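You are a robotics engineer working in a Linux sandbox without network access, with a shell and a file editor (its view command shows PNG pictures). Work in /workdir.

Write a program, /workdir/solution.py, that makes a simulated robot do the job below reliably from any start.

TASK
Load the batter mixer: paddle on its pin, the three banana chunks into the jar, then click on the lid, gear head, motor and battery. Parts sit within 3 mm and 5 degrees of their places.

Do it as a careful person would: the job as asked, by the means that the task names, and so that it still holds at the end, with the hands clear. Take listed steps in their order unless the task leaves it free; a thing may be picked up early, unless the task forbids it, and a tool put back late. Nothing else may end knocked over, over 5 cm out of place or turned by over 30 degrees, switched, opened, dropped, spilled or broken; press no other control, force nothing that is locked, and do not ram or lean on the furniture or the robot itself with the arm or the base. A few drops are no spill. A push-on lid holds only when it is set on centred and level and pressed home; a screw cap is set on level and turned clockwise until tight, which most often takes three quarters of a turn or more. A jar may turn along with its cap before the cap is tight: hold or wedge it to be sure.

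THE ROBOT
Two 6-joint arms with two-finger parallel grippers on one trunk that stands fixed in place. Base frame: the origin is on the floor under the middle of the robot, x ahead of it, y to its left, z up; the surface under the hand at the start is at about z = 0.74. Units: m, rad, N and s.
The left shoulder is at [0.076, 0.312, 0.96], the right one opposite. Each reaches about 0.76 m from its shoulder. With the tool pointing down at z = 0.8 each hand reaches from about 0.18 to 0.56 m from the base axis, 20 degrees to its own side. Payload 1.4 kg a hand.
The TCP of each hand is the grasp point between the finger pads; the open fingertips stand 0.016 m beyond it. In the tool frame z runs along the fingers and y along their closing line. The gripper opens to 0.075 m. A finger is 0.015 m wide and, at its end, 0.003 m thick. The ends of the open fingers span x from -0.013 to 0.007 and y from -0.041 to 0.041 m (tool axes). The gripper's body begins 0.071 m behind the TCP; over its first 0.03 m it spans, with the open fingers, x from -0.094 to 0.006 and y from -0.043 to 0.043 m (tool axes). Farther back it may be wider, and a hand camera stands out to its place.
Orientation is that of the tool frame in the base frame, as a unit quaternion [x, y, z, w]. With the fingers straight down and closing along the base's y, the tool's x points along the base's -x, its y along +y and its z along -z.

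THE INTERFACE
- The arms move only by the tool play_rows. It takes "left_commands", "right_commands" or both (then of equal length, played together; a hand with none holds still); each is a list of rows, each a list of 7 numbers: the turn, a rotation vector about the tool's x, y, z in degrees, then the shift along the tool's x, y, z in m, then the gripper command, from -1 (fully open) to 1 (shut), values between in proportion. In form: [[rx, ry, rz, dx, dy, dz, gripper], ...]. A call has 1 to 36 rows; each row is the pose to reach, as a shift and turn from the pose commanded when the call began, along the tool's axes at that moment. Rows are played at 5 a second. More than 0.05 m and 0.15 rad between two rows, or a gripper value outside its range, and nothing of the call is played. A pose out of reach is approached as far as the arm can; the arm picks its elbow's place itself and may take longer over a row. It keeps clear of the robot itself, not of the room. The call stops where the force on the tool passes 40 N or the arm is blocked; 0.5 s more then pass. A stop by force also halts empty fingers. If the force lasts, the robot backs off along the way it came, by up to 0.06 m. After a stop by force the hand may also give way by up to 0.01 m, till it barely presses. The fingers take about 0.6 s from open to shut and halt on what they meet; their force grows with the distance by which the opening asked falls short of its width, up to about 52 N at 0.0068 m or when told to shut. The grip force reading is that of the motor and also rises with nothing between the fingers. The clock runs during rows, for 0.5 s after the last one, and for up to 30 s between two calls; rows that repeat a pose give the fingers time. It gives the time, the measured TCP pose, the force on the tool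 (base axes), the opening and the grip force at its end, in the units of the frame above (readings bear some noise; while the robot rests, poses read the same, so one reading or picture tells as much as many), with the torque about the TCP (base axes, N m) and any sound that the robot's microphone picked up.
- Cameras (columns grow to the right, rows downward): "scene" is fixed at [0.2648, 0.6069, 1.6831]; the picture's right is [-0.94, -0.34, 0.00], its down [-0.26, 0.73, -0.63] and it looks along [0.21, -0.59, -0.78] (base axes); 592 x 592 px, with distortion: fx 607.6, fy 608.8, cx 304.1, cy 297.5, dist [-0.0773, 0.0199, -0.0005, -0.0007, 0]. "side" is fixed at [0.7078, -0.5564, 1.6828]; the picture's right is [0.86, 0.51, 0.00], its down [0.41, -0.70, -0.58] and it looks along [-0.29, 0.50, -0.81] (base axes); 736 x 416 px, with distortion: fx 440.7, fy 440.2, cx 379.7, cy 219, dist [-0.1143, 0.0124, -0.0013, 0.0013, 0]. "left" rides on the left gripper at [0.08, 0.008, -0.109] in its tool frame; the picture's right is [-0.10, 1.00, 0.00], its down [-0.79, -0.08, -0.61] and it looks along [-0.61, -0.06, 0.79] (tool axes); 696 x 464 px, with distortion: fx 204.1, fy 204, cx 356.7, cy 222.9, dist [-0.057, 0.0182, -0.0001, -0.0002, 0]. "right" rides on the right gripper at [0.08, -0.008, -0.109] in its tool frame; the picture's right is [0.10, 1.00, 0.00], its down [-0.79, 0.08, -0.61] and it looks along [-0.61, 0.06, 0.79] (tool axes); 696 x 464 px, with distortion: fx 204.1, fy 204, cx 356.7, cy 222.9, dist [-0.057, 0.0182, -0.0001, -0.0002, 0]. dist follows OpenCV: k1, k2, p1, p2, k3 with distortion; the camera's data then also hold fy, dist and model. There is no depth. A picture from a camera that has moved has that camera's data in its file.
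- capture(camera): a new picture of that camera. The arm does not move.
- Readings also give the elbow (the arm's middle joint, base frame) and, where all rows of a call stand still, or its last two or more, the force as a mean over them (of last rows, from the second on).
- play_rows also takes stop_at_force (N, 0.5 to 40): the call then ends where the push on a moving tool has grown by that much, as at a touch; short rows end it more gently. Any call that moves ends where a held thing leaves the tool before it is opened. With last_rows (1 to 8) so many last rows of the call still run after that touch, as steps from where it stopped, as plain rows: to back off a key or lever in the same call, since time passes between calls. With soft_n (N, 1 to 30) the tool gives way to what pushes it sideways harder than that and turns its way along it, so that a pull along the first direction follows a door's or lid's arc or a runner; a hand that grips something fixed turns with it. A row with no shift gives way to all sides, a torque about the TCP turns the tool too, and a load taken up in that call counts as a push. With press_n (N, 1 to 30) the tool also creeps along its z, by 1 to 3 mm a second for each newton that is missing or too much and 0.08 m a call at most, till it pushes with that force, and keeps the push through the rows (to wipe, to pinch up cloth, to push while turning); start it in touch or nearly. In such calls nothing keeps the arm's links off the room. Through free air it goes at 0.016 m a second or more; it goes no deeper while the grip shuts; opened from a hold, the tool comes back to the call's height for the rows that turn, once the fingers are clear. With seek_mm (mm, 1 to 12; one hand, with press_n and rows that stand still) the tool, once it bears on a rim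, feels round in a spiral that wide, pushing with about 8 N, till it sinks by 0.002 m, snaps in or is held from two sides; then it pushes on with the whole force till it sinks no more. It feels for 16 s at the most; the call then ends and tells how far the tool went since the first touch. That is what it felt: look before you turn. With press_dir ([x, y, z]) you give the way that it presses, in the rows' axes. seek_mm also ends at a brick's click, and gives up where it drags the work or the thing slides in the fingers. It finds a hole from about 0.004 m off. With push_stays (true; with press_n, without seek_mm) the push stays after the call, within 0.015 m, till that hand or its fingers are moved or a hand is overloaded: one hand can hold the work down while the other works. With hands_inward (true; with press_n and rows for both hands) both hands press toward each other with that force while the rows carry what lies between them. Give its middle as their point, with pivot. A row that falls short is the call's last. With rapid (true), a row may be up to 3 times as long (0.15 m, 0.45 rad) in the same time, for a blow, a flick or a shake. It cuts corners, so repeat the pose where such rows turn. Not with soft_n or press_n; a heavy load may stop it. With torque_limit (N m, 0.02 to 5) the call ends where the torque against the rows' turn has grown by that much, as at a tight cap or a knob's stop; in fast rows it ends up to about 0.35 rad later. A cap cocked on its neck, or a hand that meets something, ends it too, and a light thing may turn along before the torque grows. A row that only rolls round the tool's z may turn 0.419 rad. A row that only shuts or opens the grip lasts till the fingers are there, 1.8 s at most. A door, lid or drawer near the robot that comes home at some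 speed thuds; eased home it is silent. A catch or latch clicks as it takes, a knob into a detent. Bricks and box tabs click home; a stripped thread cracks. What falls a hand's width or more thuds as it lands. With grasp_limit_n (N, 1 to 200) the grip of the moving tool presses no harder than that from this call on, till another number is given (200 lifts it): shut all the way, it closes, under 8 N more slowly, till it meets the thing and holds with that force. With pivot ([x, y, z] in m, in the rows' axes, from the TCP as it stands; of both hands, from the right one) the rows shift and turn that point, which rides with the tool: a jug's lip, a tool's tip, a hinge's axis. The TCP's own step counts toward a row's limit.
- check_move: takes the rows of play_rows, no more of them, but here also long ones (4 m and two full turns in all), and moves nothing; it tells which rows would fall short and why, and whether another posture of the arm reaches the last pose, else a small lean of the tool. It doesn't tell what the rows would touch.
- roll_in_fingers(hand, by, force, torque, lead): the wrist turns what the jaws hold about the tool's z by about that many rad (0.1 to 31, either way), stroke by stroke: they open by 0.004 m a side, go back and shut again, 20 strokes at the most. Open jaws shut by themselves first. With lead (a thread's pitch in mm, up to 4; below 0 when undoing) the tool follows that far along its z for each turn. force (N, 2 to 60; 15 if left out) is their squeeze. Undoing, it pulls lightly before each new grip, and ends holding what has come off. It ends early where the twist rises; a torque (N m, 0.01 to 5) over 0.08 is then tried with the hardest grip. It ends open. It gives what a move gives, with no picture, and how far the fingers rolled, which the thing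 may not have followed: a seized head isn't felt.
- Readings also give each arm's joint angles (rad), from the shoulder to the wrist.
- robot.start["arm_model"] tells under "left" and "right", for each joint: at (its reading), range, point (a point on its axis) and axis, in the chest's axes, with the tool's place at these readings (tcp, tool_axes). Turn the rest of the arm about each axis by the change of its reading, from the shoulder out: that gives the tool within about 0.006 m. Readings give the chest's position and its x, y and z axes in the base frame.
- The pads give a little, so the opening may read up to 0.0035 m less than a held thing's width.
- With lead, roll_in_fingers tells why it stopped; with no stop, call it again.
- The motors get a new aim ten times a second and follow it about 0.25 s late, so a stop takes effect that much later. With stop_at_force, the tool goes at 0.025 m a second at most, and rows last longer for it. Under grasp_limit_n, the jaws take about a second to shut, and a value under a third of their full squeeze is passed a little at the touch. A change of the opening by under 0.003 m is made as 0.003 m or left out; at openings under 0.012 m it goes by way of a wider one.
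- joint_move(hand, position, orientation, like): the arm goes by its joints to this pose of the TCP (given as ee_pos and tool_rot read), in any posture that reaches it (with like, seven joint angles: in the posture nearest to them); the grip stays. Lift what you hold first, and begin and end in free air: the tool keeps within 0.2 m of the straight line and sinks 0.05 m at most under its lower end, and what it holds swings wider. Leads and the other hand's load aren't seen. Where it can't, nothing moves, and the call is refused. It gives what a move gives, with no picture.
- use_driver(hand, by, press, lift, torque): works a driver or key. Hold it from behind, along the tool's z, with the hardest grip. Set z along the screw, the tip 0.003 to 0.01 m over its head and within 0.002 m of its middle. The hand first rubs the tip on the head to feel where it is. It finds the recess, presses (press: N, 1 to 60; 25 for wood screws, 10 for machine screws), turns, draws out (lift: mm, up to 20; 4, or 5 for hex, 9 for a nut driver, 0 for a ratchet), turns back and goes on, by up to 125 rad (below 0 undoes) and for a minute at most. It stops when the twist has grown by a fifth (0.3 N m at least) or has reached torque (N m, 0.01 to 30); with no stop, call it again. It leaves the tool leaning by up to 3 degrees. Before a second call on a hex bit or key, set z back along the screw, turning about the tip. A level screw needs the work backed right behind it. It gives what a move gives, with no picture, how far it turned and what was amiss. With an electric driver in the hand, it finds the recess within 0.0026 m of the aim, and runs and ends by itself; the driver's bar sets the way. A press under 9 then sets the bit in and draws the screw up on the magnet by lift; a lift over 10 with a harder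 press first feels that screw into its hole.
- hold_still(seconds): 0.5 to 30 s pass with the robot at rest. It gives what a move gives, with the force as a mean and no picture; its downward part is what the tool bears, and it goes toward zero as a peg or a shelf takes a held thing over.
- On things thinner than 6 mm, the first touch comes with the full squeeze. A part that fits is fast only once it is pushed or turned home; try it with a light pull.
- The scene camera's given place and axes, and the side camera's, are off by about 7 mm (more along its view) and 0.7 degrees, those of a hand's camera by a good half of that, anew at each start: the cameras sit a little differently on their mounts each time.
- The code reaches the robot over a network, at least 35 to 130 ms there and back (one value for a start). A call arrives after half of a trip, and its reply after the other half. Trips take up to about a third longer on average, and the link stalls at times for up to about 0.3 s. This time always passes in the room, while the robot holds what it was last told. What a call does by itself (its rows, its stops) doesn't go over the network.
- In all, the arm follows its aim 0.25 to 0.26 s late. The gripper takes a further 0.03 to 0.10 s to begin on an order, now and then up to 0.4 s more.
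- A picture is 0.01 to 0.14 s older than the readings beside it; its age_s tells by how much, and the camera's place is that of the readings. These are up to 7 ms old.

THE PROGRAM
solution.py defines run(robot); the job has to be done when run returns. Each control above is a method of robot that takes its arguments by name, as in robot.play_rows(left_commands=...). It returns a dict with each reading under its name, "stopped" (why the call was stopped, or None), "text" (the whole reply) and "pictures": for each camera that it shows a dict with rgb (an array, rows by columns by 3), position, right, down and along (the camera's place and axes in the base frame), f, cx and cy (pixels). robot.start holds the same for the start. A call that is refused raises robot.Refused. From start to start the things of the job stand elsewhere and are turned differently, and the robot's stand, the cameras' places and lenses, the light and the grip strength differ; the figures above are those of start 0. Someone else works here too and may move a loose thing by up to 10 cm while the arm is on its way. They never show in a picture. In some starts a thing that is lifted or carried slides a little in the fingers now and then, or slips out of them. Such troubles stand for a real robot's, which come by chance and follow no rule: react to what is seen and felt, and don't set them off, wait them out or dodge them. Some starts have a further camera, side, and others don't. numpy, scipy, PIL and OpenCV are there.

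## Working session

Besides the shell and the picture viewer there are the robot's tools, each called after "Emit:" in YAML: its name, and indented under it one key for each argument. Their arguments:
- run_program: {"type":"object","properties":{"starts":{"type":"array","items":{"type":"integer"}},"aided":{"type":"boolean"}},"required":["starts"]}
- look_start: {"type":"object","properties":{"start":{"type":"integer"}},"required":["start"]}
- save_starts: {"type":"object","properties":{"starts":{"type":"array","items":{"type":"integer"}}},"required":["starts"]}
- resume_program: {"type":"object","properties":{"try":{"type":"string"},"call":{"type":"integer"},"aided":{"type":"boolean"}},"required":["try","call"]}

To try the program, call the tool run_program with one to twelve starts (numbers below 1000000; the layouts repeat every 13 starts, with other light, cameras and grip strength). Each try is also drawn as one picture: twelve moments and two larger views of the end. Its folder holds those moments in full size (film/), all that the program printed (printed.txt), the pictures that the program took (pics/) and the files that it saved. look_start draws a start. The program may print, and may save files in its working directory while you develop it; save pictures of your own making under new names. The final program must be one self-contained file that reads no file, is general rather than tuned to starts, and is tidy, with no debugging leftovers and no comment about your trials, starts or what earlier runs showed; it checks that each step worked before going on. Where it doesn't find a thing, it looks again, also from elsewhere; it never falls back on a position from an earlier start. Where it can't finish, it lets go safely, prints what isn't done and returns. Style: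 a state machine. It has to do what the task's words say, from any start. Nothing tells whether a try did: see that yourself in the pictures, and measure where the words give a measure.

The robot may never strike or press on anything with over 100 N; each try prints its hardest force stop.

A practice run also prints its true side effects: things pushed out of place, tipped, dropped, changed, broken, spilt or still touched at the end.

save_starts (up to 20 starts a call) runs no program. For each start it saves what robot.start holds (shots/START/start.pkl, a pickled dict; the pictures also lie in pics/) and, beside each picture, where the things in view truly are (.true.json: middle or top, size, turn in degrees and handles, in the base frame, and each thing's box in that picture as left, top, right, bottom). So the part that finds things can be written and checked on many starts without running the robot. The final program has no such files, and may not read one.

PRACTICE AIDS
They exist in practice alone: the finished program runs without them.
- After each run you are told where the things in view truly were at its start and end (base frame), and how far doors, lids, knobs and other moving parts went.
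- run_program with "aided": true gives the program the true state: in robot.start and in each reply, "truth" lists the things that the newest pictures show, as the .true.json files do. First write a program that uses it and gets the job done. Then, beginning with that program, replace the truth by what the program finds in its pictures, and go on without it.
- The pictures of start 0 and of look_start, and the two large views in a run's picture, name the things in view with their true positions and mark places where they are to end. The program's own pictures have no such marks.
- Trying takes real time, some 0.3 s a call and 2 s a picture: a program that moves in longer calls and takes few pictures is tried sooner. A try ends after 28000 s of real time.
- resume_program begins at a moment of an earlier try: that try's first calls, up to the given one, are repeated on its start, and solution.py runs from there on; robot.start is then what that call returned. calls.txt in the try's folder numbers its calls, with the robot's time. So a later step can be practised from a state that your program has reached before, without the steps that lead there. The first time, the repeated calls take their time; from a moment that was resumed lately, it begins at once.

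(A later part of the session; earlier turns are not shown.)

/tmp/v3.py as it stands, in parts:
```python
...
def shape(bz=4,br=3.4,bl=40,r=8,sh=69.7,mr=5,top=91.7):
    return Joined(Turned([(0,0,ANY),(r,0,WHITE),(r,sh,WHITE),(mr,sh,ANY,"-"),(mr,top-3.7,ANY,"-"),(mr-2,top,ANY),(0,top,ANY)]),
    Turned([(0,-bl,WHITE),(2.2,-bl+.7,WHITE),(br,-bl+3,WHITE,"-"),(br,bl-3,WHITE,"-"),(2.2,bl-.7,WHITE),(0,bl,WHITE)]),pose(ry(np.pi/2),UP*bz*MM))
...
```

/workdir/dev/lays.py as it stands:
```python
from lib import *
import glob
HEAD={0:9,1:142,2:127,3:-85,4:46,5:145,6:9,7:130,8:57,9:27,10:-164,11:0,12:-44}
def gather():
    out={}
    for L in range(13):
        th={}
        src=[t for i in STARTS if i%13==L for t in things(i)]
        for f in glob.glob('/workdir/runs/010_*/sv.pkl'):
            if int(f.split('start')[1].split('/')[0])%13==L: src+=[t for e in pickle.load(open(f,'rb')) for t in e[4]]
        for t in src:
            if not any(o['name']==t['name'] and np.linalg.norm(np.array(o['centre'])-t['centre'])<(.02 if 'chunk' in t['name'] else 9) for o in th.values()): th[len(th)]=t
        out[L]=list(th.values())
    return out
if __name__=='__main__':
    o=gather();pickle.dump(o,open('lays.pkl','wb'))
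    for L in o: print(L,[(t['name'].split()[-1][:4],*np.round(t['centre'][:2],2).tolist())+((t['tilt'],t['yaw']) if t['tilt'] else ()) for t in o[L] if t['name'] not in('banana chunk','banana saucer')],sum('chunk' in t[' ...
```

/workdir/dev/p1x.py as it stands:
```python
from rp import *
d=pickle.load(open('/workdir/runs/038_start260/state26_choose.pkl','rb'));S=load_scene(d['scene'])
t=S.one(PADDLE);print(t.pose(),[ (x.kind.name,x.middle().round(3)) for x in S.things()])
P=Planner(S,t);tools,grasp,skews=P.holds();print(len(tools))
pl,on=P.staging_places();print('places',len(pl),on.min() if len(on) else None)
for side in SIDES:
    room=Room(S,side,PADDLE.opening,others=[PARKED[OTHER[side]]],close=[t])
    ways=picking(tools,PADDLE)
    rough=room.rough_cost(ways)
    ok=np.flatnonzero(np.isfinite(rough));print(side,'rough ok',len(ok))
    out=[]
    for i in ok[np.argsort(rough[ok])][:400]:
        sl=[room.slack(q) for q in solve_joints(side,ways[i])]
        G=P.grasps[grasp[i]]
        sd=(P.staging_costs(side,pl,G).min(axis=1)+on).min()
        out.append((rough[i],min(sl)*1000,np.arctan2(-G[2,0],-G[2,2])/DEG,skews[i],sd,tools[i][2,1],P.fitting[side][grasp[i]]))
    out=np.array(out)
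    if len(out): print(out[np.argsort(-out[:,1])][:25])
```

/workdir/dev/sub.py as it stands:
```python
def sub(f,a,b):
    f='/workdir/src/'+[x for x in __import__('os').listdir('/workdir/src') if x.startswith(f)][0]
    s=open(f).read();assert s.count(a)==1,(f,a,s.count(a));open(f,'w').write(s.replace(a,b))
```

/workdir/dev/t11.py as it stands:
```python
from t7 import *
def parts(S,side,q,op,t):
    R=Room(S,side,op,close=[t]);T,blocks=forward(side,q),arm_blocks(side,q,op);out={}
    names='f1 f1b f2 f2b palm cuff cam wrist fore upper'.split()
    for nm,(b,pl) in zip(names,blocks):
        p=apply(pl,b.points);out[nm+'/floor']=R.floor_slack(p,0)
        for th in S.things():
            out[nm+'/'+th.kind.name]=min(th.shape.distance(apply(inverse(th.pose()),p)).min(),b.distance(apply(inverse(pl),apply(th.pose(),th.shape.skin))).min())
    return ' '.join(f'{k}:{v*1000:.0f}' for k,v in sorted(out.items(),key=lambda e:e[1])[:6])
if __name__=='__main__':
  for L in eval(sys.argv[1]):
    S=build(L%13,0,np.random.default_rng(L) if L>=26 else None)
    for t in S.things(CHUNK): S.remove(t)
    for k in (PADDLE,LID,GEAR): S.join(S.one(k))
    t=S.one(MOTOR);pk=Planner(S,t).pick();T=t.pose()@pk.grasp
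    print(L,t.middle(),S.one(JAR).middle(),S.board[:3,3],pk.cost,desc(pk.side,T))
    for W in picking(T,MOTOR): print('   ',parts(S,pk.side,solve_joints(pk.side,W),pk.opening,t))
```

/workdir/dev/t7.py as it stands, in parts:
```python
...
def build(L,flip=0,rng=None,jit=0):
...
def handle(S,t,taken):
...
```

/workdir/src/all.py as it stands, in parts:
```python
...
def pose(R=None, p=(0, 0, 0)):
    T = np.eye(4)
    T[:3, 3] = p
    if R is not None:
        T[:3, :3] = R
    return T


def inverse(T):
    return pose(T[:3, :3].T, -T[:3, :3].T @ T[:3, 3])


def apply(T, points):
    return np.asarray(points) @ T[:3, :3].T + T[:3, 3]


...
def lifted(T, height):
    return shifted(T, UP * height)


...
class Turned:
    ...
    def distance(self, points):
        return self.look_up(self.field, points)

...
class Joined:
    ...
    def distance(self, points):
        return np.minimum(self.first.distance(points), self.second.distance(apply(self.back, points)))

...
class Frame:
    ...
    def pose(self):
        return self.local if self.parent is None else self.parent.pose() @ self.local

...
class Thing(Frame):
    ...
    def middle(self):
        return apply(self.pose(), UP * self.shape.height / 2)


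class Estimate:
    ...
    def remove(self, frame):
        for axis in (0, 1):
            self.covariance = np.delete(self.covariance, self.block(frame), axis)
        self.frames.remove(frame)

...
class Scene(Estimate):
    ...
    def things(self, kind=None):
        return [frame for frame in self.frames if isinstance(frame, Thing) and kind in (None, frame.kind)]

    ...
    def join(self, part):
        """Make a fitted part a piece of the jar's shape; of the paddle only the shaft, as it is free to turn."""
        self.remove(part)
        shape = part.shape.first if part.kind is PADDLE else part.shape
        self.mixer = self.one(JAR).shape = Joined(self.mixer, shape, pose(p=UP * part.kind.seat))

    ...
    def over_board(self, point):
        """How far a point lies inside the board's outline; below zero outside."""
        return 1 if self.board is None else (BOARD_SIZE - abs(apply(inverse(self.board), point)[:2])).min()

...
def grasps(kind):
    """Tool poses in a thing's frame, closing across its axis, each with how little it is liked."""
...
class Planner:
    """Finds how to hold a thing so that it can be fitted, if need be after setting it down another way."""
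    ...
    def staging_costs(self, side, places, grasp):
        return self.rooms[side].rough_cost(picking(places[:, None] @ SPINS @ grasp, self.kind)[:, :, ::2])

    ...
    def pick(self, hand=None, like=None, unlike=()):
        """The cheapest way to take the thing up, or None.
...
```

```bash
cd /workdir/dev; cp -r ../src /tmp/src_038; cat > /tmp/e.py <<'E'
from sub import sub
sub('p5','''                for i in np.argsort(total)[:min(12, np.isfinite(total).sum())]:
                    onward = np.minimum(onward, total[i] + self.staging_costs(side, places, self.grasps[i]).min(axis=1))
''','''                costs = (total[i] + self.staging_costs(side, places, self.grasps[i]).min(axis=1)
                         for i in np.argsort(total)[:np.isfinite(total).sum()])
                for cost in itertools.islice((each for each in costs if np.isfinite(each).any()), 12):
                    onward = np.minimum(onward, cost)
''')
E
PYTHONPATH=. python3 /tmp/e.py; sed -i 's/^from rp import \*/from rp import *\nnp.set_printoptions(precision=2)/' p1x.py; cat >> p1x.py <<'E'
t0=time.time();p=Planner(S,t).pick();print(p,time.time()-t0)
E
OMP_NUM_THREADS=1 python3 p1x.py; cat t13.py | head -50
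```

```text
[[-0.88  0.01  0.48  0.59]
 [ 0.48 -0.    0.88  0.14]
 [ 0.01  1.   -0.    0.76]
 [ 0.    0.    0.    1.  ]] [('jar', array([0.57, 0.02, 0.8 ])), ('saucer', array([0.55, 0.32, 0.76])), ('lid', array([ 0.5 , -0.28,  0.77])), ('motor', array([ 0.68, -0.11,  0.78])), ('battery', array([ 0.5 , -0.13,  0.77])), ('gear head', array([ 0.49, -0.4 ,  0.78])), ('banana chunk', array([0.53, 0.3 , 0.77])), ('banana chunk', array([0.54, 0.35, 0.77])), ('banana chunk', array([0.59, 0.32, 0.77])), ('peg', array([0.54, 0.2 , 0.77])), ('paddle', array([0.61, 0.18, 0.76]))]
12054
places 70 3.2412265398747717
left rough ok 1017
[[  3.47  -1.79 120.    20.     6.06  -0.      inf]
 [  2.91  -1.79 120.    27.     6.06  -0.      inf]
 [  2.95  -1.8  120.    27.     6.05  -0.      inf]
 [  3.53  -1.8  120.    20.     6.05  -0.      inf]
 [  3.21  -2.02 125.    20.     6.41  -0.      inf]
 [  3.05  -2.02 125.    27.     6.41  -0.      inf]
 [  3.06  -2.04 125.    27.     6.4   -0.      inf]
 [  3.23  -2.04 125.    20.     6.4   -0.      inf]
 [  3.29  -2.19 130.    27.     6.64  -0.      inf]
 [  3.37  -2.19 130.    20.     6.64  -0.      inf]
 [  3.3   -2.2  130.    27.     6.63  -0.      inf]
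 [  3.38  -2.2  130.    20.     6.63  -0.      inf]
 [  3.55  -2.29 135.    20.     6.79  -0.      inf]
 [  3.46  -2.29 135.    27.     6.79  -0.      inf]
 [  3.56  -2.3  135.    20.     6.78  -0.      inf]
 [  3.47  -2.3  135.    27.     6.78  -0.      inf]
 [  3.55  -2.32 140.    27.     6.82  -0.      inf]
 [  3.56  -2.33 140.    27.     6.82  -0.      inf]
 [  4.78  -2.56  90.    27.     3.57  -0.17    inf]
 [  4.95  -2.57  90.    27.     3.57  -0.17    inf]
 [  3.66  -2.85 140.    20.     6.82  -0.      inf]
 [  5.25  -3.05  85.    27.     3.64  -0.17    inf]
 [  5.42  -3.06  85.    27.     3.64  -0.17    inf]
 [  5.76  -3.11  95.    27.     3.66  -0.17    inf]
 [  6.02  -3.11  95.    20.     3.66  -0.17    inf]]
right rough ok 0
Pick(cost=np.float64(14.184090147946577), side='left', grasp=array([[-0.45,  0.87, -0.17,  0.  ],
       [ 0.01, -0.19, -0.98,  0.01],
       [-0.89, -0.45,  0.08,  0.06],
       [ 0.  ,  0.  ,  0.  ,  1.  ]]), opening=0.036000000000000004, staged=True) 2.8432610034942627
from t11 import *
def job(L):
    S=build(L%13,0,np.random.default_rng(L) if L>=26 else None)
    for t in S.things(CHUNK): S.remove(t)
    for k in (PADDLE,LID,GEAR): S.join(S.one(k))
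    t=S.one(MOTOR);t0=time.time();d=jar_shift(S,t,CRAMPED)
    if d is None: return f'{L} none'
    S.one(JAR).local=shifted(S.one(JAR).local,d)
    return f'{L} {d*1000} {time.time()-t0:.0f}s'+handle(S,t,[])
if __name__=='__main__':
    with Pool(2) as p:
        for o in p.imap(job,[6,32,45,58,71,84]): print(o)
```

```bash
cd /workdir/dev; cat t11.py; cat t7.py | head -60
```

```text
from t7 import *
def parts(S,side,q,op,t):
    R=Room(S,side,op,close=[t]);T,blocks=forward(side,q),arm_blocks(side,q,op);out={}
    names='f1 f1b f2 f2b palm cuff cam wrist fore upper'.split()
    for nm,(b,pl) in zip(names,blocks):
        p=apply(pl,b.points);out[nm+'/floor']=R.floor_slack(p,0)
        for th in S.things():
            out[nm+'/'+th.kind.name]=min(th.shape.distance(apply(inverse(th.pose()),p)).min(),b.distance(apply(inverse(pl),apply(th.pose(),th.shape.skin))).min())
    return ' '.join(f'{k}:{v*1000:.0f}' for k,v in sorted(out.items(),key=lambda e:e[1])[:6])
if __name__=='__main__':
  for L in eval(sys.argv[1]):
    S=build(L%13,0,np.random.default_rng(L) if L>=26 else None)
    for t in S.things(CHUNK): S.remove(t)
    for k in (PADDLE,LID,GEAR): S.join(S.one(k))
    t=S.one(MOTOR);pk=Planner(S,t).pick();T=t.pose()@pk.grasp
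    print(L,t.middle(),S.one(JAR).middle(),S.board[:3,3],pk.cost,desc(pk.side,T))
    for W in picking(T,MOTOR): print('   ',parts(S,pk.side,solve_joints(pk.side,W),pk.opening,t))
from lays import *
from multiprocessing import Pool
LY=pickle.load(open('lays.pkl','rb'));HEAD={0:7,1:142,2:127,3:-86,4:-131,5:147,6:9,7:129,8:54,9:-154,10:-163,11:-141,12:-45}
def build(L,flip=0,rng=None,jit=0):
    S=Scene(PARKED)
    for t in LY[L]:
        if 'board' in t['name']: S.board=pose(rz((t['yaw']+90)*DEG),(*t['centre'][:2],BOARD_TOP))
        k=NAMES.get(t['name'])
        if not k: continue
        T=true_pose(t)
        if k is MOTOR: R=rz((HEAD[L]+flip)*DEG)@ry(np.pi/2);T=pose(R,np.array(t['centre'])-R[:,2]*.044)
        if t['tilt'] and k is not MOTOR:
            if t['tilt']<60: R=rz((-136 if k is GEAR else -90)*DEG)@ry(t['tilt']*DEG);T=pose(R,np.array(t['centre'])-R[:,2]*k.shape.height/2)
        S.add(Thing(k,T))
    if rng is not None:
        d=np.append(rng.normal(0,.008,2),0);S.board=shifted(S.board,d+np.append(rng.normal(0,.005,2),0))
        for t in S.things(): t.local=shifted(t.local,d+np.append(rng.normal(0,.002,2),0))
    return S
def desc(side,T):
    q=solve_joints(side,T);return f"t{angle_between(T[:3,2],-UP)/DEG:.0f} s{q[0]/DEG:.0f} e{q[2]/DEG:.0f} y{q[4]/DEG-90:.0f} r{q[5]/DEG:.0f}"
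def handle(S,t,taken):
    k=t.kind;txt='';jar=S.one(JAR)
    for rounds in range(4):
        P=Planner(S,t);pk=P.pick()
        if pk is None: return txt+' NO PICK'
        cost,side,G,op,staged=pk;T=t.pose()@G;th=np.arctan2(-G[2,0],-G[2,2])/DEG
        txt+=f' | {side} c{cost:.1f} sk{np.arcsin(G[2,1])/DEG:.0f} th{th:.0f} h{G[2,3]*1000:.0f} [{desc(side,T)}] sl{Room(S,side,op,close=[t]).slack(solve_joints(side,T))*1000:.0f}'
        q0=solve_joints(side,stand_off(T));r=Room(S,side,op).route(PARKED[side],q0);txt+=f' R{r and len(r)}'
        S.tools[side].joints=solve_joints(side,T);S.attach(t,S.tools[side]);q1=solve_joints(side,lifted(T,lift_height(k)));S.tools[side].joints=q1;S.widths[side]=2*k.grip_radius
        if abs(G[2,1])>.05: a=t.local[:3,2];c=t.local[:3,3]-a*(t.local[:3,3]@a);t.local=pose(turn_between(a,a*[1,0,1]),c*[1,0,1])@shifted(t.local,-c)
        P=Planner(S,t)
        if k is CHUNK: D=drop_pose(S,side,t,taken);up=.065
        else:
            D=None if staged else P.seat_pose(side);up=clear_height(k)
            if D is None: D=P.stage_pose(side);staged=True;up=lift_height(k)
        if D is None: S.attach(t,None);S.tools[side].joints=PARKED[side];return txt+' NO PLACE'
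        q2=solve_joints(side,lifted(D,up));r=Room(S,side,2*k.grip_radius).route(q1,q2);txt+=f" -> {'STAGE' if staged else ''}[{desc(side,D)}] R{r and len(r)}"
        S.tools[side].joints=solve_joints(side,D)
        if staged: txt+=f" at{(t.middle()*100).round().astype(int)}{'up' if t.pose()[2,2]>.5 else 'h%.0f'%(np.arctan2(t.pose()[1,2],t.pose()[0,2])/DEG)}"
        if k is CHUNK: taken.append(apply(inverse(jar.pose()),t.middle()))
        elif not staged:
            tg=apply(t.pose(),UP*k.travel);S.tools[side].joints=q2;S.widths[OTHER[side]]=OPENING;v=vantage(S,OTHER[side],tg,[solve_joints(side,lifted(D,k.travel)),solve_joints(side,D),q2],tg-S.cameras[side].pose()[:3,3],26 if k is PADDLE else 14)
            if v is None: txt+=' NO VANT'
            else:
                C=forward(OTHER[side],v)@camera_mount(OTHER[side]);a=(tg-C[:3,3]);b=tg-S.cameras[side].pose()[:3,3]
                S.tools[side].joints=q2;r=Room(S,OTHER[side],OPENING).route(PARKED[OTHER[side]],v);S.tools[side].joints=solve_joints(side,D)
                txt+=f' V d{np.linalg.norm(a):.2f} a{angle_between(a*[1,1,0],b*[1,1,0])/DEG:.0f} R{r and len(r)}'
        S.attach(t,None);S.tools[side].joints=PARKED[side]
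        if not staged: break
    return txt
def job(L):
    S=build(L%13,180*(L//13%2),np.random.default_rng(L) if L>=26 else None);out=[];taken=[]
    for k in (PADDLE,CHUNK,CHUNK,CHUNK,LID,GEAR,MOTOR,BATTERY):
        t=min(S.things(k),key=lambda x:x.middle()[0]);t0=time.time()
        if k.name[:3] in ONLY: out.append(f'L{L%13}{"f" if L//13%2 else ""} {k.name[:5]:5} {(t.middle()[:2]*100).round().astype(int)}'+handle(S,t,taken)+f' {time.time()-t0:.0f}s')
        if k is CHUNK: S.remove(t)
        else: S.join(t)
    return out
ONLY=' '.join(sys.argv[2:]) or 'pad ban lid gea mot bat'
if __name__=='__main__':
```

```bash
cd /workdir/dev; cat > fl.py <<'E'
from t11 import *
ORDER=(PADDLE,LID,GEAR,MOTOR,BATTERY)
def scene(n,k):
    rng=np.random.default_rng(n);L=n%13;S=build(L,0,rng)
    t=S.one(k) if k is not CHUNK else min(S.things(k),key=lambda x:x.middle()[0])
    if k is PADDLE: S.add(Thing(PEG,t.pose()))
    else:
        S.add(Thing(PEG,S.one(PADDLE).pose()))
        if k is not CHUNK:
            for c in S.things(CHUNK): S.remove(c)
        for o in ORDER:
            if o is k or (k is CHUNK and o is LID): break
            S.join(S.one(o))
    for _ in range(200):
        a=rng.uniform(0,1)**2;m=t.middle()*(1-a)+a*S.one(JAR).middle()+rng.normal(0,.04,3)
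        R=rz(rng.uniform(0,6.28))@(ry(90*DEG)@rz(90*DEG) if k is not LID else np.eye(3))
        if k in(GEAR,BATTERY) and n%3==0: R=rx(np.pi) if k is BATTERY else rx(np.pi)@ry(0*DEG)
        T=pose(R,m-R[:,2]*k.shape.height/2);lev=BOARD_TOP if S.over_board(m)>0 else TABLE_TOP
        T=lifted(T,lev-apply(T,k.shape.skin)[:,2].min());P=apply(T,k.shape.skin)
        if apply(inverse(S.board),P)[:,0].max()>.125 or (lev==TABLE_TOP and BOARD.distance(apply(inverse(S.board),P)).min()<0): continue
        if all(o.shape.distance(apply(inverse(o.pose()),P)).min()>.001 and np.hypot(*(o.middle()-m)[:2])>min(o.shape.radius,.06) for o in S.things() if o is not t): break
    t.local=T;return S,t
def job(a):
    n,name=a;k=KINDS[name];S,t=scene(n,k);t0=time.time();m=t.middle();T=t.pose()
    try: r=handle(S,t,[])
    except Exception as e: r='EXC '+repr(e)
    return f'{n} {name[:5]} {(m[:2]*100).round().astype(int)} h{np.arctan2(T[1,2],T[0,2])/DEG:.0f} up{T[2,2]:.0f}'+r+f' {time.time()-t0:.0f}s'
KINDS={k.name:k for k in (PADDLE,CHUNK,LID,GEAR,MOTOR,BATTERY)}
if __name__=='__main__':
    with Pool(2) as p:
        for o in p.imap(job,[(n,k) for k in sys.argv[2].split(',') for n in eval(sys.argv[1])]): print(o,flush=True)
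E
OMP_NUM_THREADS=1 timeout 550 python3 fl.py 'range(39)' paddle 2>&1 | cut -c1-260
```

```text
0 paddl [51 13] h-100 up0 | left c13.3 sk20 th94 h60 [t10 s28 e86 y-0 r-92] sl-3 R1 -> STAGE[t4 s3 e112 y2 r33] R3 at[38 26 75]h30 | left c6.9 sk0 th90 h60 [t0 s1 e109 y0 r31] sl3 R1 -> STAGE[t0 s1 e109 y0 r31] R1 at[38 26 75]h30 | left c6.9 sk0 th90 h60 [t0 s
1 paddl [47  2] h58 up0 | left c23.4 sk-9 th93 h60 [t20 s29 e98 y2 r96] sl-6 R1 -> STAGE[t3 s-5 e120 y-1 r-5] R1 at[34 33 76]h-0 | left c5.0 sk-0 th70 h67 [t22 s-8 e88 y-7 r-11] sl2 R1 -> [t70 s31 e116 y1 r0] R3 V d0.22 a103 R1 15s
2 paddl [54  5] h-50 up0 | left c11.9 sk-0 th110 h57 [t20 s28 e46 y-7 r-21] sl-1 R1 -> STAGE[t28 s-8 e129 y-28 r-34] R3 at[33 29 76]h-30 | left c1.7 sk-0 th65 h68 [t27 s15 e94 y15 r-10] sl-1 R1 -> [t65 s38 e84 y1 r0] R3 V d0.22 a90 R1 9s
3 paddl [54 21] h11 up0 | left c8.5 sk-0 th100 h58 [t10 s9 e56 y3 r20] sl-0 R1 -> STAGE[t10 s-5 e128 y-1 r-5] R1 at[34 33 75]h-0 | left c7.0 sk-0 th90 h60 [t0 s-5 e116 y0 r-5] sl1 R1 -> STAGE[t0 s-5 e116 y0 r-5] R1 at[34 33 75]h0 | left c7.0 sk-0 th90 h60 [t0 
4 paddl [43 15] h126 up0 | left c8.7 sk27 th85 h61 [t5 s13 e112 y-5 r112] sl0 R1 -> STAGE[t5 s7 e113 y-1 r7] R1 at[33 26 75]h-0 | left c6.9 sk0 th90 h60 [t0 s7 e119 y-0 r7] sl1 R1 -> STAGE[t0 s7 e119 y-0 r7] R1 at[33 26 75]h-0 | left c6.9 sk0 th90 h60 [t0 s7 e
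5 paddl [43 19] h157 up0 | left c9.7 sk-0 th-75 h63 [t15 s16 e113 y-2 r-6] sl-1 R1 -> STAGE[t25 s49 e57 y-25 r-38] R3 at[32 -9 76]h90 | right c1.3 sk0 th60 h65 [t31 s55 e82 y24 r-27] sl3 R1 -> [t60 s38 e109 y11 r7] R3 V d0.22 a88 R1 11s
6 paddl [48 28] h-149 up0 | left c8.8 sk-27 th90 h60 [t0 s10 e101 y0 r-112] sl1 R1 -> STAGE[t0 s6 e108 y0 r36] R1 at[38 23 75]h30 | left c3.9 sk-0 th65 h68 [t25 s0 e78 y-12 r28] sl-1 R1 -> [t65 s29 e121 y16 r8] R3 V d0.22 a85 R1 8s
7 paddl [47 16] h-134 up0 | left c4.3 sk-0 th65 h68 [t25 s36 e102 y25 r-99] sl-1 R1 -> [t65 s25 e118 y-6 r-3] R3 V d0.22 a105 R1 6s
8 paddl [44 -5] h118 up0 | right c4.4 sk0 th65 h68 [t25 s49 e58 y23 r-67] sl-1 R3 -> [t65 s16 e143 y-11 r-5] R3 V d0.22 a91 R1 5s
9 paddl [50 14] h48 up0 | left c7.2 sk-0 th90 h60 [t0 s13 e58 y0 r61] sl1 R1 -> STAGE[t0 s1 e125 y0 r1] R3 at[31 30 75]h0 | left c5.0 sk0 th65 h68 [t25 s1 e94 y-0 r1] sl-3 R1 -> [t65 s41 e114 y12 r6] R3 V d0.22 a80 R1 11s
10 paddl [46 14] h120 up0 | left c8.7 sk27 th90 h60 [t0 s15 e98 y0 r108] sl1 R1 -> STAGE[t0 s-1 e113 y-0 r-31] R1 at[36 34 75]h-30 | left c5.1 sk0 th65 h68 [t25 s4 e82 y11 r-24] sl-3 R1 -> [t65 s24 e116 y-10 r-5] R3 V d0.22 a108 R1 10s
11 paddl [46  8] h-48 up0 | left c7.4 sk0 th95 h59 [t5 s30 e58 y-2 r-18] sl0 R1 -> STAGE[t5 s12 e128 y-2 r-18] R1 at[32 26 75]h-30 | left c7.0 sk0 th90 h60 [t0 s13 e122 y-0 r-17] sl1 R1 -> STAGE[t0 s13 e122 y-0 r-17] R1 at[32 26 75]h-30 | left c7.0 sk0 th90 h6
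12 paddl [46 25] h147 up0 | left c10.3 sk0 th-75 h63 [t15 s6 e107 y-7 r-26] sl-1 R1 -> STAGE[t25 s31 e71 y-19 r7] R3 at[46 -2 77]h150 | right c1.3 sk-0 th50 h63 [t40 s54 e84 y40 r-98] sl2 R1 -> [t50 s39 e72 y-4 r-4] R3 V d0.22 a87 R1 6s
13 paddl [61 14] h80 up0 | left c13.7 sk-10 th92 h60 [t10 s11 e45 y2 r101] sl-3 R1 -> STAGE[t2 s17 e107 y-1 r-43] R3 at[39 24 75]h-60 | left c1.8 sk0 th65 h68 [t25 s24 e77 y14 r-33] sl1 R1 -> [t65 s25 e101 y-15 r-7] R3 V d0.22 a105 R1 7s
14 paddl [52 12] h57 up0 | left c8.0 sk0 th95 h59 [t5 s16 e51 y5 r73] sl0 R1 -> STAGE[t5 s-5 e126 y2 r25] R1 at[33 31 75]h30 | left c3.8 sk-0 th65 h68 [t25 s-11 e91 y-8 r17] sl-1 R1 -> [t65 s32 e111 y2 r1] R3 V d0.22 a93 R1 11s
15 paddl [47 13] h27 up0 | left c11.3 sk-27 th90 h60 [t0 s16 e75 y0 r70] sl-4 R1 -> STAGE[t0 s30 e126 y0 r-60] R3 at[32 21 75]h-90 | left c3.9 sk-0 th65 h68 [t25 s40 e109 y19 r-47] sl-1 R1 -> [t65 s40 e88 y2 r1] R3 V d0.22 a90 R1 9s
16 paddl [48 23] h28 up0 | left c7.0 sk-0 th90 h60 [t0 s5 e69 y0 r32] sl1 R1 -> STAGE[t0 s4 e121 y0 r4] R1 at[33 28 75]h0 | left c3.8 sk-0 th65 h68 [t25 s3 e89 y-1 r3] sl-1 R1 -> [t65 s26 e135 y12 r6] R3 V d0.22 a85 R1 7s
17 paddl [45 20] h-123 up0 | left c4.2 sk0 th65 h68 [t25 s33 e104 y25 r-90] sl-1 R1 -> [t65 s32 e103 y3 r2] R3 V d0.22 a91 R1 5s
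18 paddl [49 14] h-46 up0 | left c13.8 sk0 th120 h55 [t30 s18 e101 y-13 r-24] sl-2 R1 -> STAGE[t41 s54 e87 y-11 r36] R3 at[ 33 -18  76]h-30 | right c0.5 sk-0 th60 h64 [t30 s7 e91 y-17 r33] sl4 R1 -> [t60 s35 e106 y-0 r-0] R3 V d0.22 a88 R1 11s
19 paddl [55 20] h23 up0 | left c9.4 sk0 th100 h58 [t10 s10 e46 y5 r32] sl-0 R1 -> STAGE[t10 s10 e117 y6 r40] R1 at[38 22 75]h30 | left c4.0 sk0 th65 h68 [t25 s1 e76 y-13 r29] sl-1 R1 -> [t65 s32 e122 y18 r9] R3 V d0.22 a85 R1 13s
20 paddl [41 11] h-30 up0 | left c11.3 sk-0 th110 h57 [t20 s29 e109 y-0 r-1] sl-1 R1 -> STAGE[t28 s-9 e135 y25 r14] R1 at[32 40 76]h30 | left c1.8 sk-0 th65 h68 [t32 s-31 e86 y-18 r-10] sl0 R1 -> [t65 s24 e119 y-7 r-3] R3 V d0.22 a105 R1 9s
21 paddl [53 10] h155 up0 | left c9.7 sk0 th-75 h63 [t15 s23 e70 y-1 r-2] sl-1 R1 -> STAGE[t25 s48 e62 y-25 r-40] R3 at[32 -8 76]h90 | right c1.3 sk0 th60 h65 [t31 s56 e76 y24 r-27] sl3 R1 -> [t60 s19 e133 y-8 r-5] R3 V d0.22 a91 R1 9s
22 paddl [56  6] h-106 up0 | left c15.4 sk-27 th120 h55 [t30 s23 e52 y-25 r-52] sl-2 R1 -> STAGE[t41 s51 e84 y-30 r8] R3 at[ 30 -15  76]h-60 | right c0.7 sk0 th60 h64 [t30 s6 e120 y-27 r63] sl4 R1 -> [t60 s32 e122 y8 r5] R3 V d0.22 a86 R1 13s
23 paddl [56 15] h-132 up0 | left c22.0 sk0 th-65 h64 [t38 s18 e107 y12 r69] sl-7 R1 -> STAGE[t27 s47 e90 y-14 r-7] R3 at[37 -9 76]h120 | right c1.1 sk0 th55 h63 [t35 s56 e89 y31 r-60] sl2 R1 -> [t55 s35 e84 y0 r0] R3 V d0.22 a88 R1 10s
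24 paddl [47 11] h-34 up0 | left c10.9 sk-0 th95 h59 [t5 s26 e64 y-1 r-8] sl-6 R1 -> STAGE[t5 s9 e127 y1 r9] R1 at[32 25 75]h0 | left c4.0 sk-0 th65 h68 [t25 s7 e90 y-3 r6] sl-2 R1 -> [t65 s40 e72 y9 r4] R3 V d0.22 a93 R1 8s
25 paddl [56 21] h-162 up0 | left c10.7 sk-10 th-75 h63 [t15 s11 e68 y5 r19] sl-1 R1 -> STAGE[t25 s34 e67 y-18 r9] R3 at[46 -4 77]h150 | right c1.3 sk-0 th50 h63 [t40 s52 e92 y40 r-100] sl2 R1 -> [t50 s38 e73 y-4 r-4] R3 V d0.22 a87 R1 5s
26 paddl [60 16] h-135 up0 | left c12.7 sk-27 th-70 h63 [t20 s17 e46 y11 r34] sl-1 R1 -> STAGE[t28 s62 e71 y7 r-33] R3 at[ 36 -18  76]h90 | right c0.9 sk-0 th55 h63 [t35 s42 e86 y25 r-43] sl2 R1 -> [t55 s33 e96 y4 r3] R3 V d0.22 a91 R1 8s
27 paddl [51  9] h-127 up0 | left c19.9 sk0 th90 h60 [t20 s31 e96 y-2 r-96] sl-6 R1 -> STAGE[t0 s14 e114 y0 r-16] R3 at[35 25 76]h-30 | left c1.1 sk0 th65 h66 [t25 s17 e81 y6 r-12] sl2 R1 -> [t65 s30 e109 y0 r0] R3 V d0.22 a93 R1 12s
28 paddl [44  1] h-2 up0 | left c10.3 sk-27 th90 h60 [t0 s32 e49 y0 r57] sl1 R1 -> STAGE[t0 s38 e79 y0 r-112] R1 at[47  5 76]h-150 | left c4.4 sk-0 th65 h68 [t25 s47 e91 y24 r-104] sl-1 R1 -> [t65 s39 e89 y2 r1] R3 V d0.22 a90 R1 8s
29 paddl [41 13] h83 up0 | left c3.0 sk-0 th60 h65 [t31 s5 e120 y-30 r88] sl-1 R1 -> [t60 s26 e131 y12 r7] R3 V d0.22 a85 R1 5s
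30 paddl [45 16] h85 up0 | left c7.3 sk-0 th90 h60 [t0 s11 e97 y0 r96] sl1 R1 -> STAGE[t0 s7 e118 y0 r7] R1 at[34 26 75]h-0 | left c5.8 sk-0 th65 h68 [t25 s5 e84 y-2 r5] sl-4 R1 -> [t65 s30 e102 y2 r1] R3 V d0.22 a91 R1 7s
31 paddl [45  8] h-111 up0 | left c12.4 sk0 th60 h69 [t31 s48 e68 y31 r-58] sl-5 R3 -> [t60 s29 e117 y-5 r-3] R3 V d0.22 a88 R1 12s
32 paddl [52 17] h-173 up0 | left c10.3 sk10 th-75 h63 [t15 s17 e80 y8 r33] sl-1 R1 -> STAGE[t25 s52 e95 y17 r-13] R3 at[39 -3 76]h120 | right c1.3 sk0 th60 h66 [t30 s57 e62 y26 r-59] sl2 R1 -> [t60 s37 e96 y-0 r-0] R3 V d0.22 a91 R1 8s
33 paddl [56 27] h-85 up0 | left c8.3 sk10 th90 h60 [t0 s10 e49 y-0 r-84] sl1 R1 -> STAGE[t0 s-0 e122 y0 r-0] R3 at[32 30 75]h0 | left c6.9 sk-0 th90 h60 [t0 s-0 e122 y0 r-0] sl1 R1 -> STAGE[t0 s-0 e122 y0 r-0] R1 at[32 30 75]h0 | left c6.9 sk-0 th90 h60 [t0 s
34 paddl [53  3] h141 up0 | left c10.0 sk-0 th-75 h63 [t15 s30 e50 y-2 r-9] sl-1 R1 -> STAGE[t25 s61 e92 y9 r-34] R3 at[ 34 -11  76]h90 | right c1.2 sk-0 th60 h65 [t31 s52 e82 y25 r-31] sl3 R1 -> [t60 s16 e135 y-11 r-6] R3 V d0.22 a91 R1 9s
35 paddl [44  8] h-65 up0 | left c13.9 sk-0 th120 h55 [t30 s27 e104 y-18 r-34] sl-2 R1 -> STAGE[t41 s-2 e139 y-39 r-18] R1 at[32 22 76]h-30 | left c1.0 sk0 th65 h66 [t25 s22 e87 y3 r-7] sl8 R1 -> [t65 s40 e114 y12 r6] R3 V d0.22 a90 R1 13s
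36 paddl [52 19] h122 up0 | left c9.4 sk20 th90 h60 [t0 s8 e81 y0 r110] sl-2 R1 -> STAGE[t0 s-2 e112 y-0 r-32] R3 at[37 34 75]h-30 | left c5.5 sk-0 th65 h68 [t25 s4 e81 y11 r-24] sl-4 R1 -> [t65 s24 e116 y-10 r-5] R3 V d0.22 a108 R1 8s
37 paddl [52  7] h-55 up0 | left c10.3 sk0 th105 h57 [t15 s27 e49 y-7 r-28] sl-1 R1 -> STAGE[t25 s40 e141 y13 r-25] R1 at[32 16 76]h-60 | left c1.1 sk0 th60 h65 [t31 s41 e84 y18 r-12] sl3 R1 -> [t60 s40 e64 y9 r5] R3 V d0.22 a83 R1 7s
38 paddl [52 19] h-30 up0 | left c16.5 sk0 th135 h53 [t45 s10 e114 y-14 r-15] sl-2 R1 -> STAGE[t52 s45 e95 y-15 r-51] R3 at[ 47 -11  78]h-90 | right c1.6 sk-0 th65 h66 [t27 s8 e82 y-26 r99] sl2 R1 -> [t65 s37 e89 y-6 r-3] R3 V d0.22 a87 R1 9s
```

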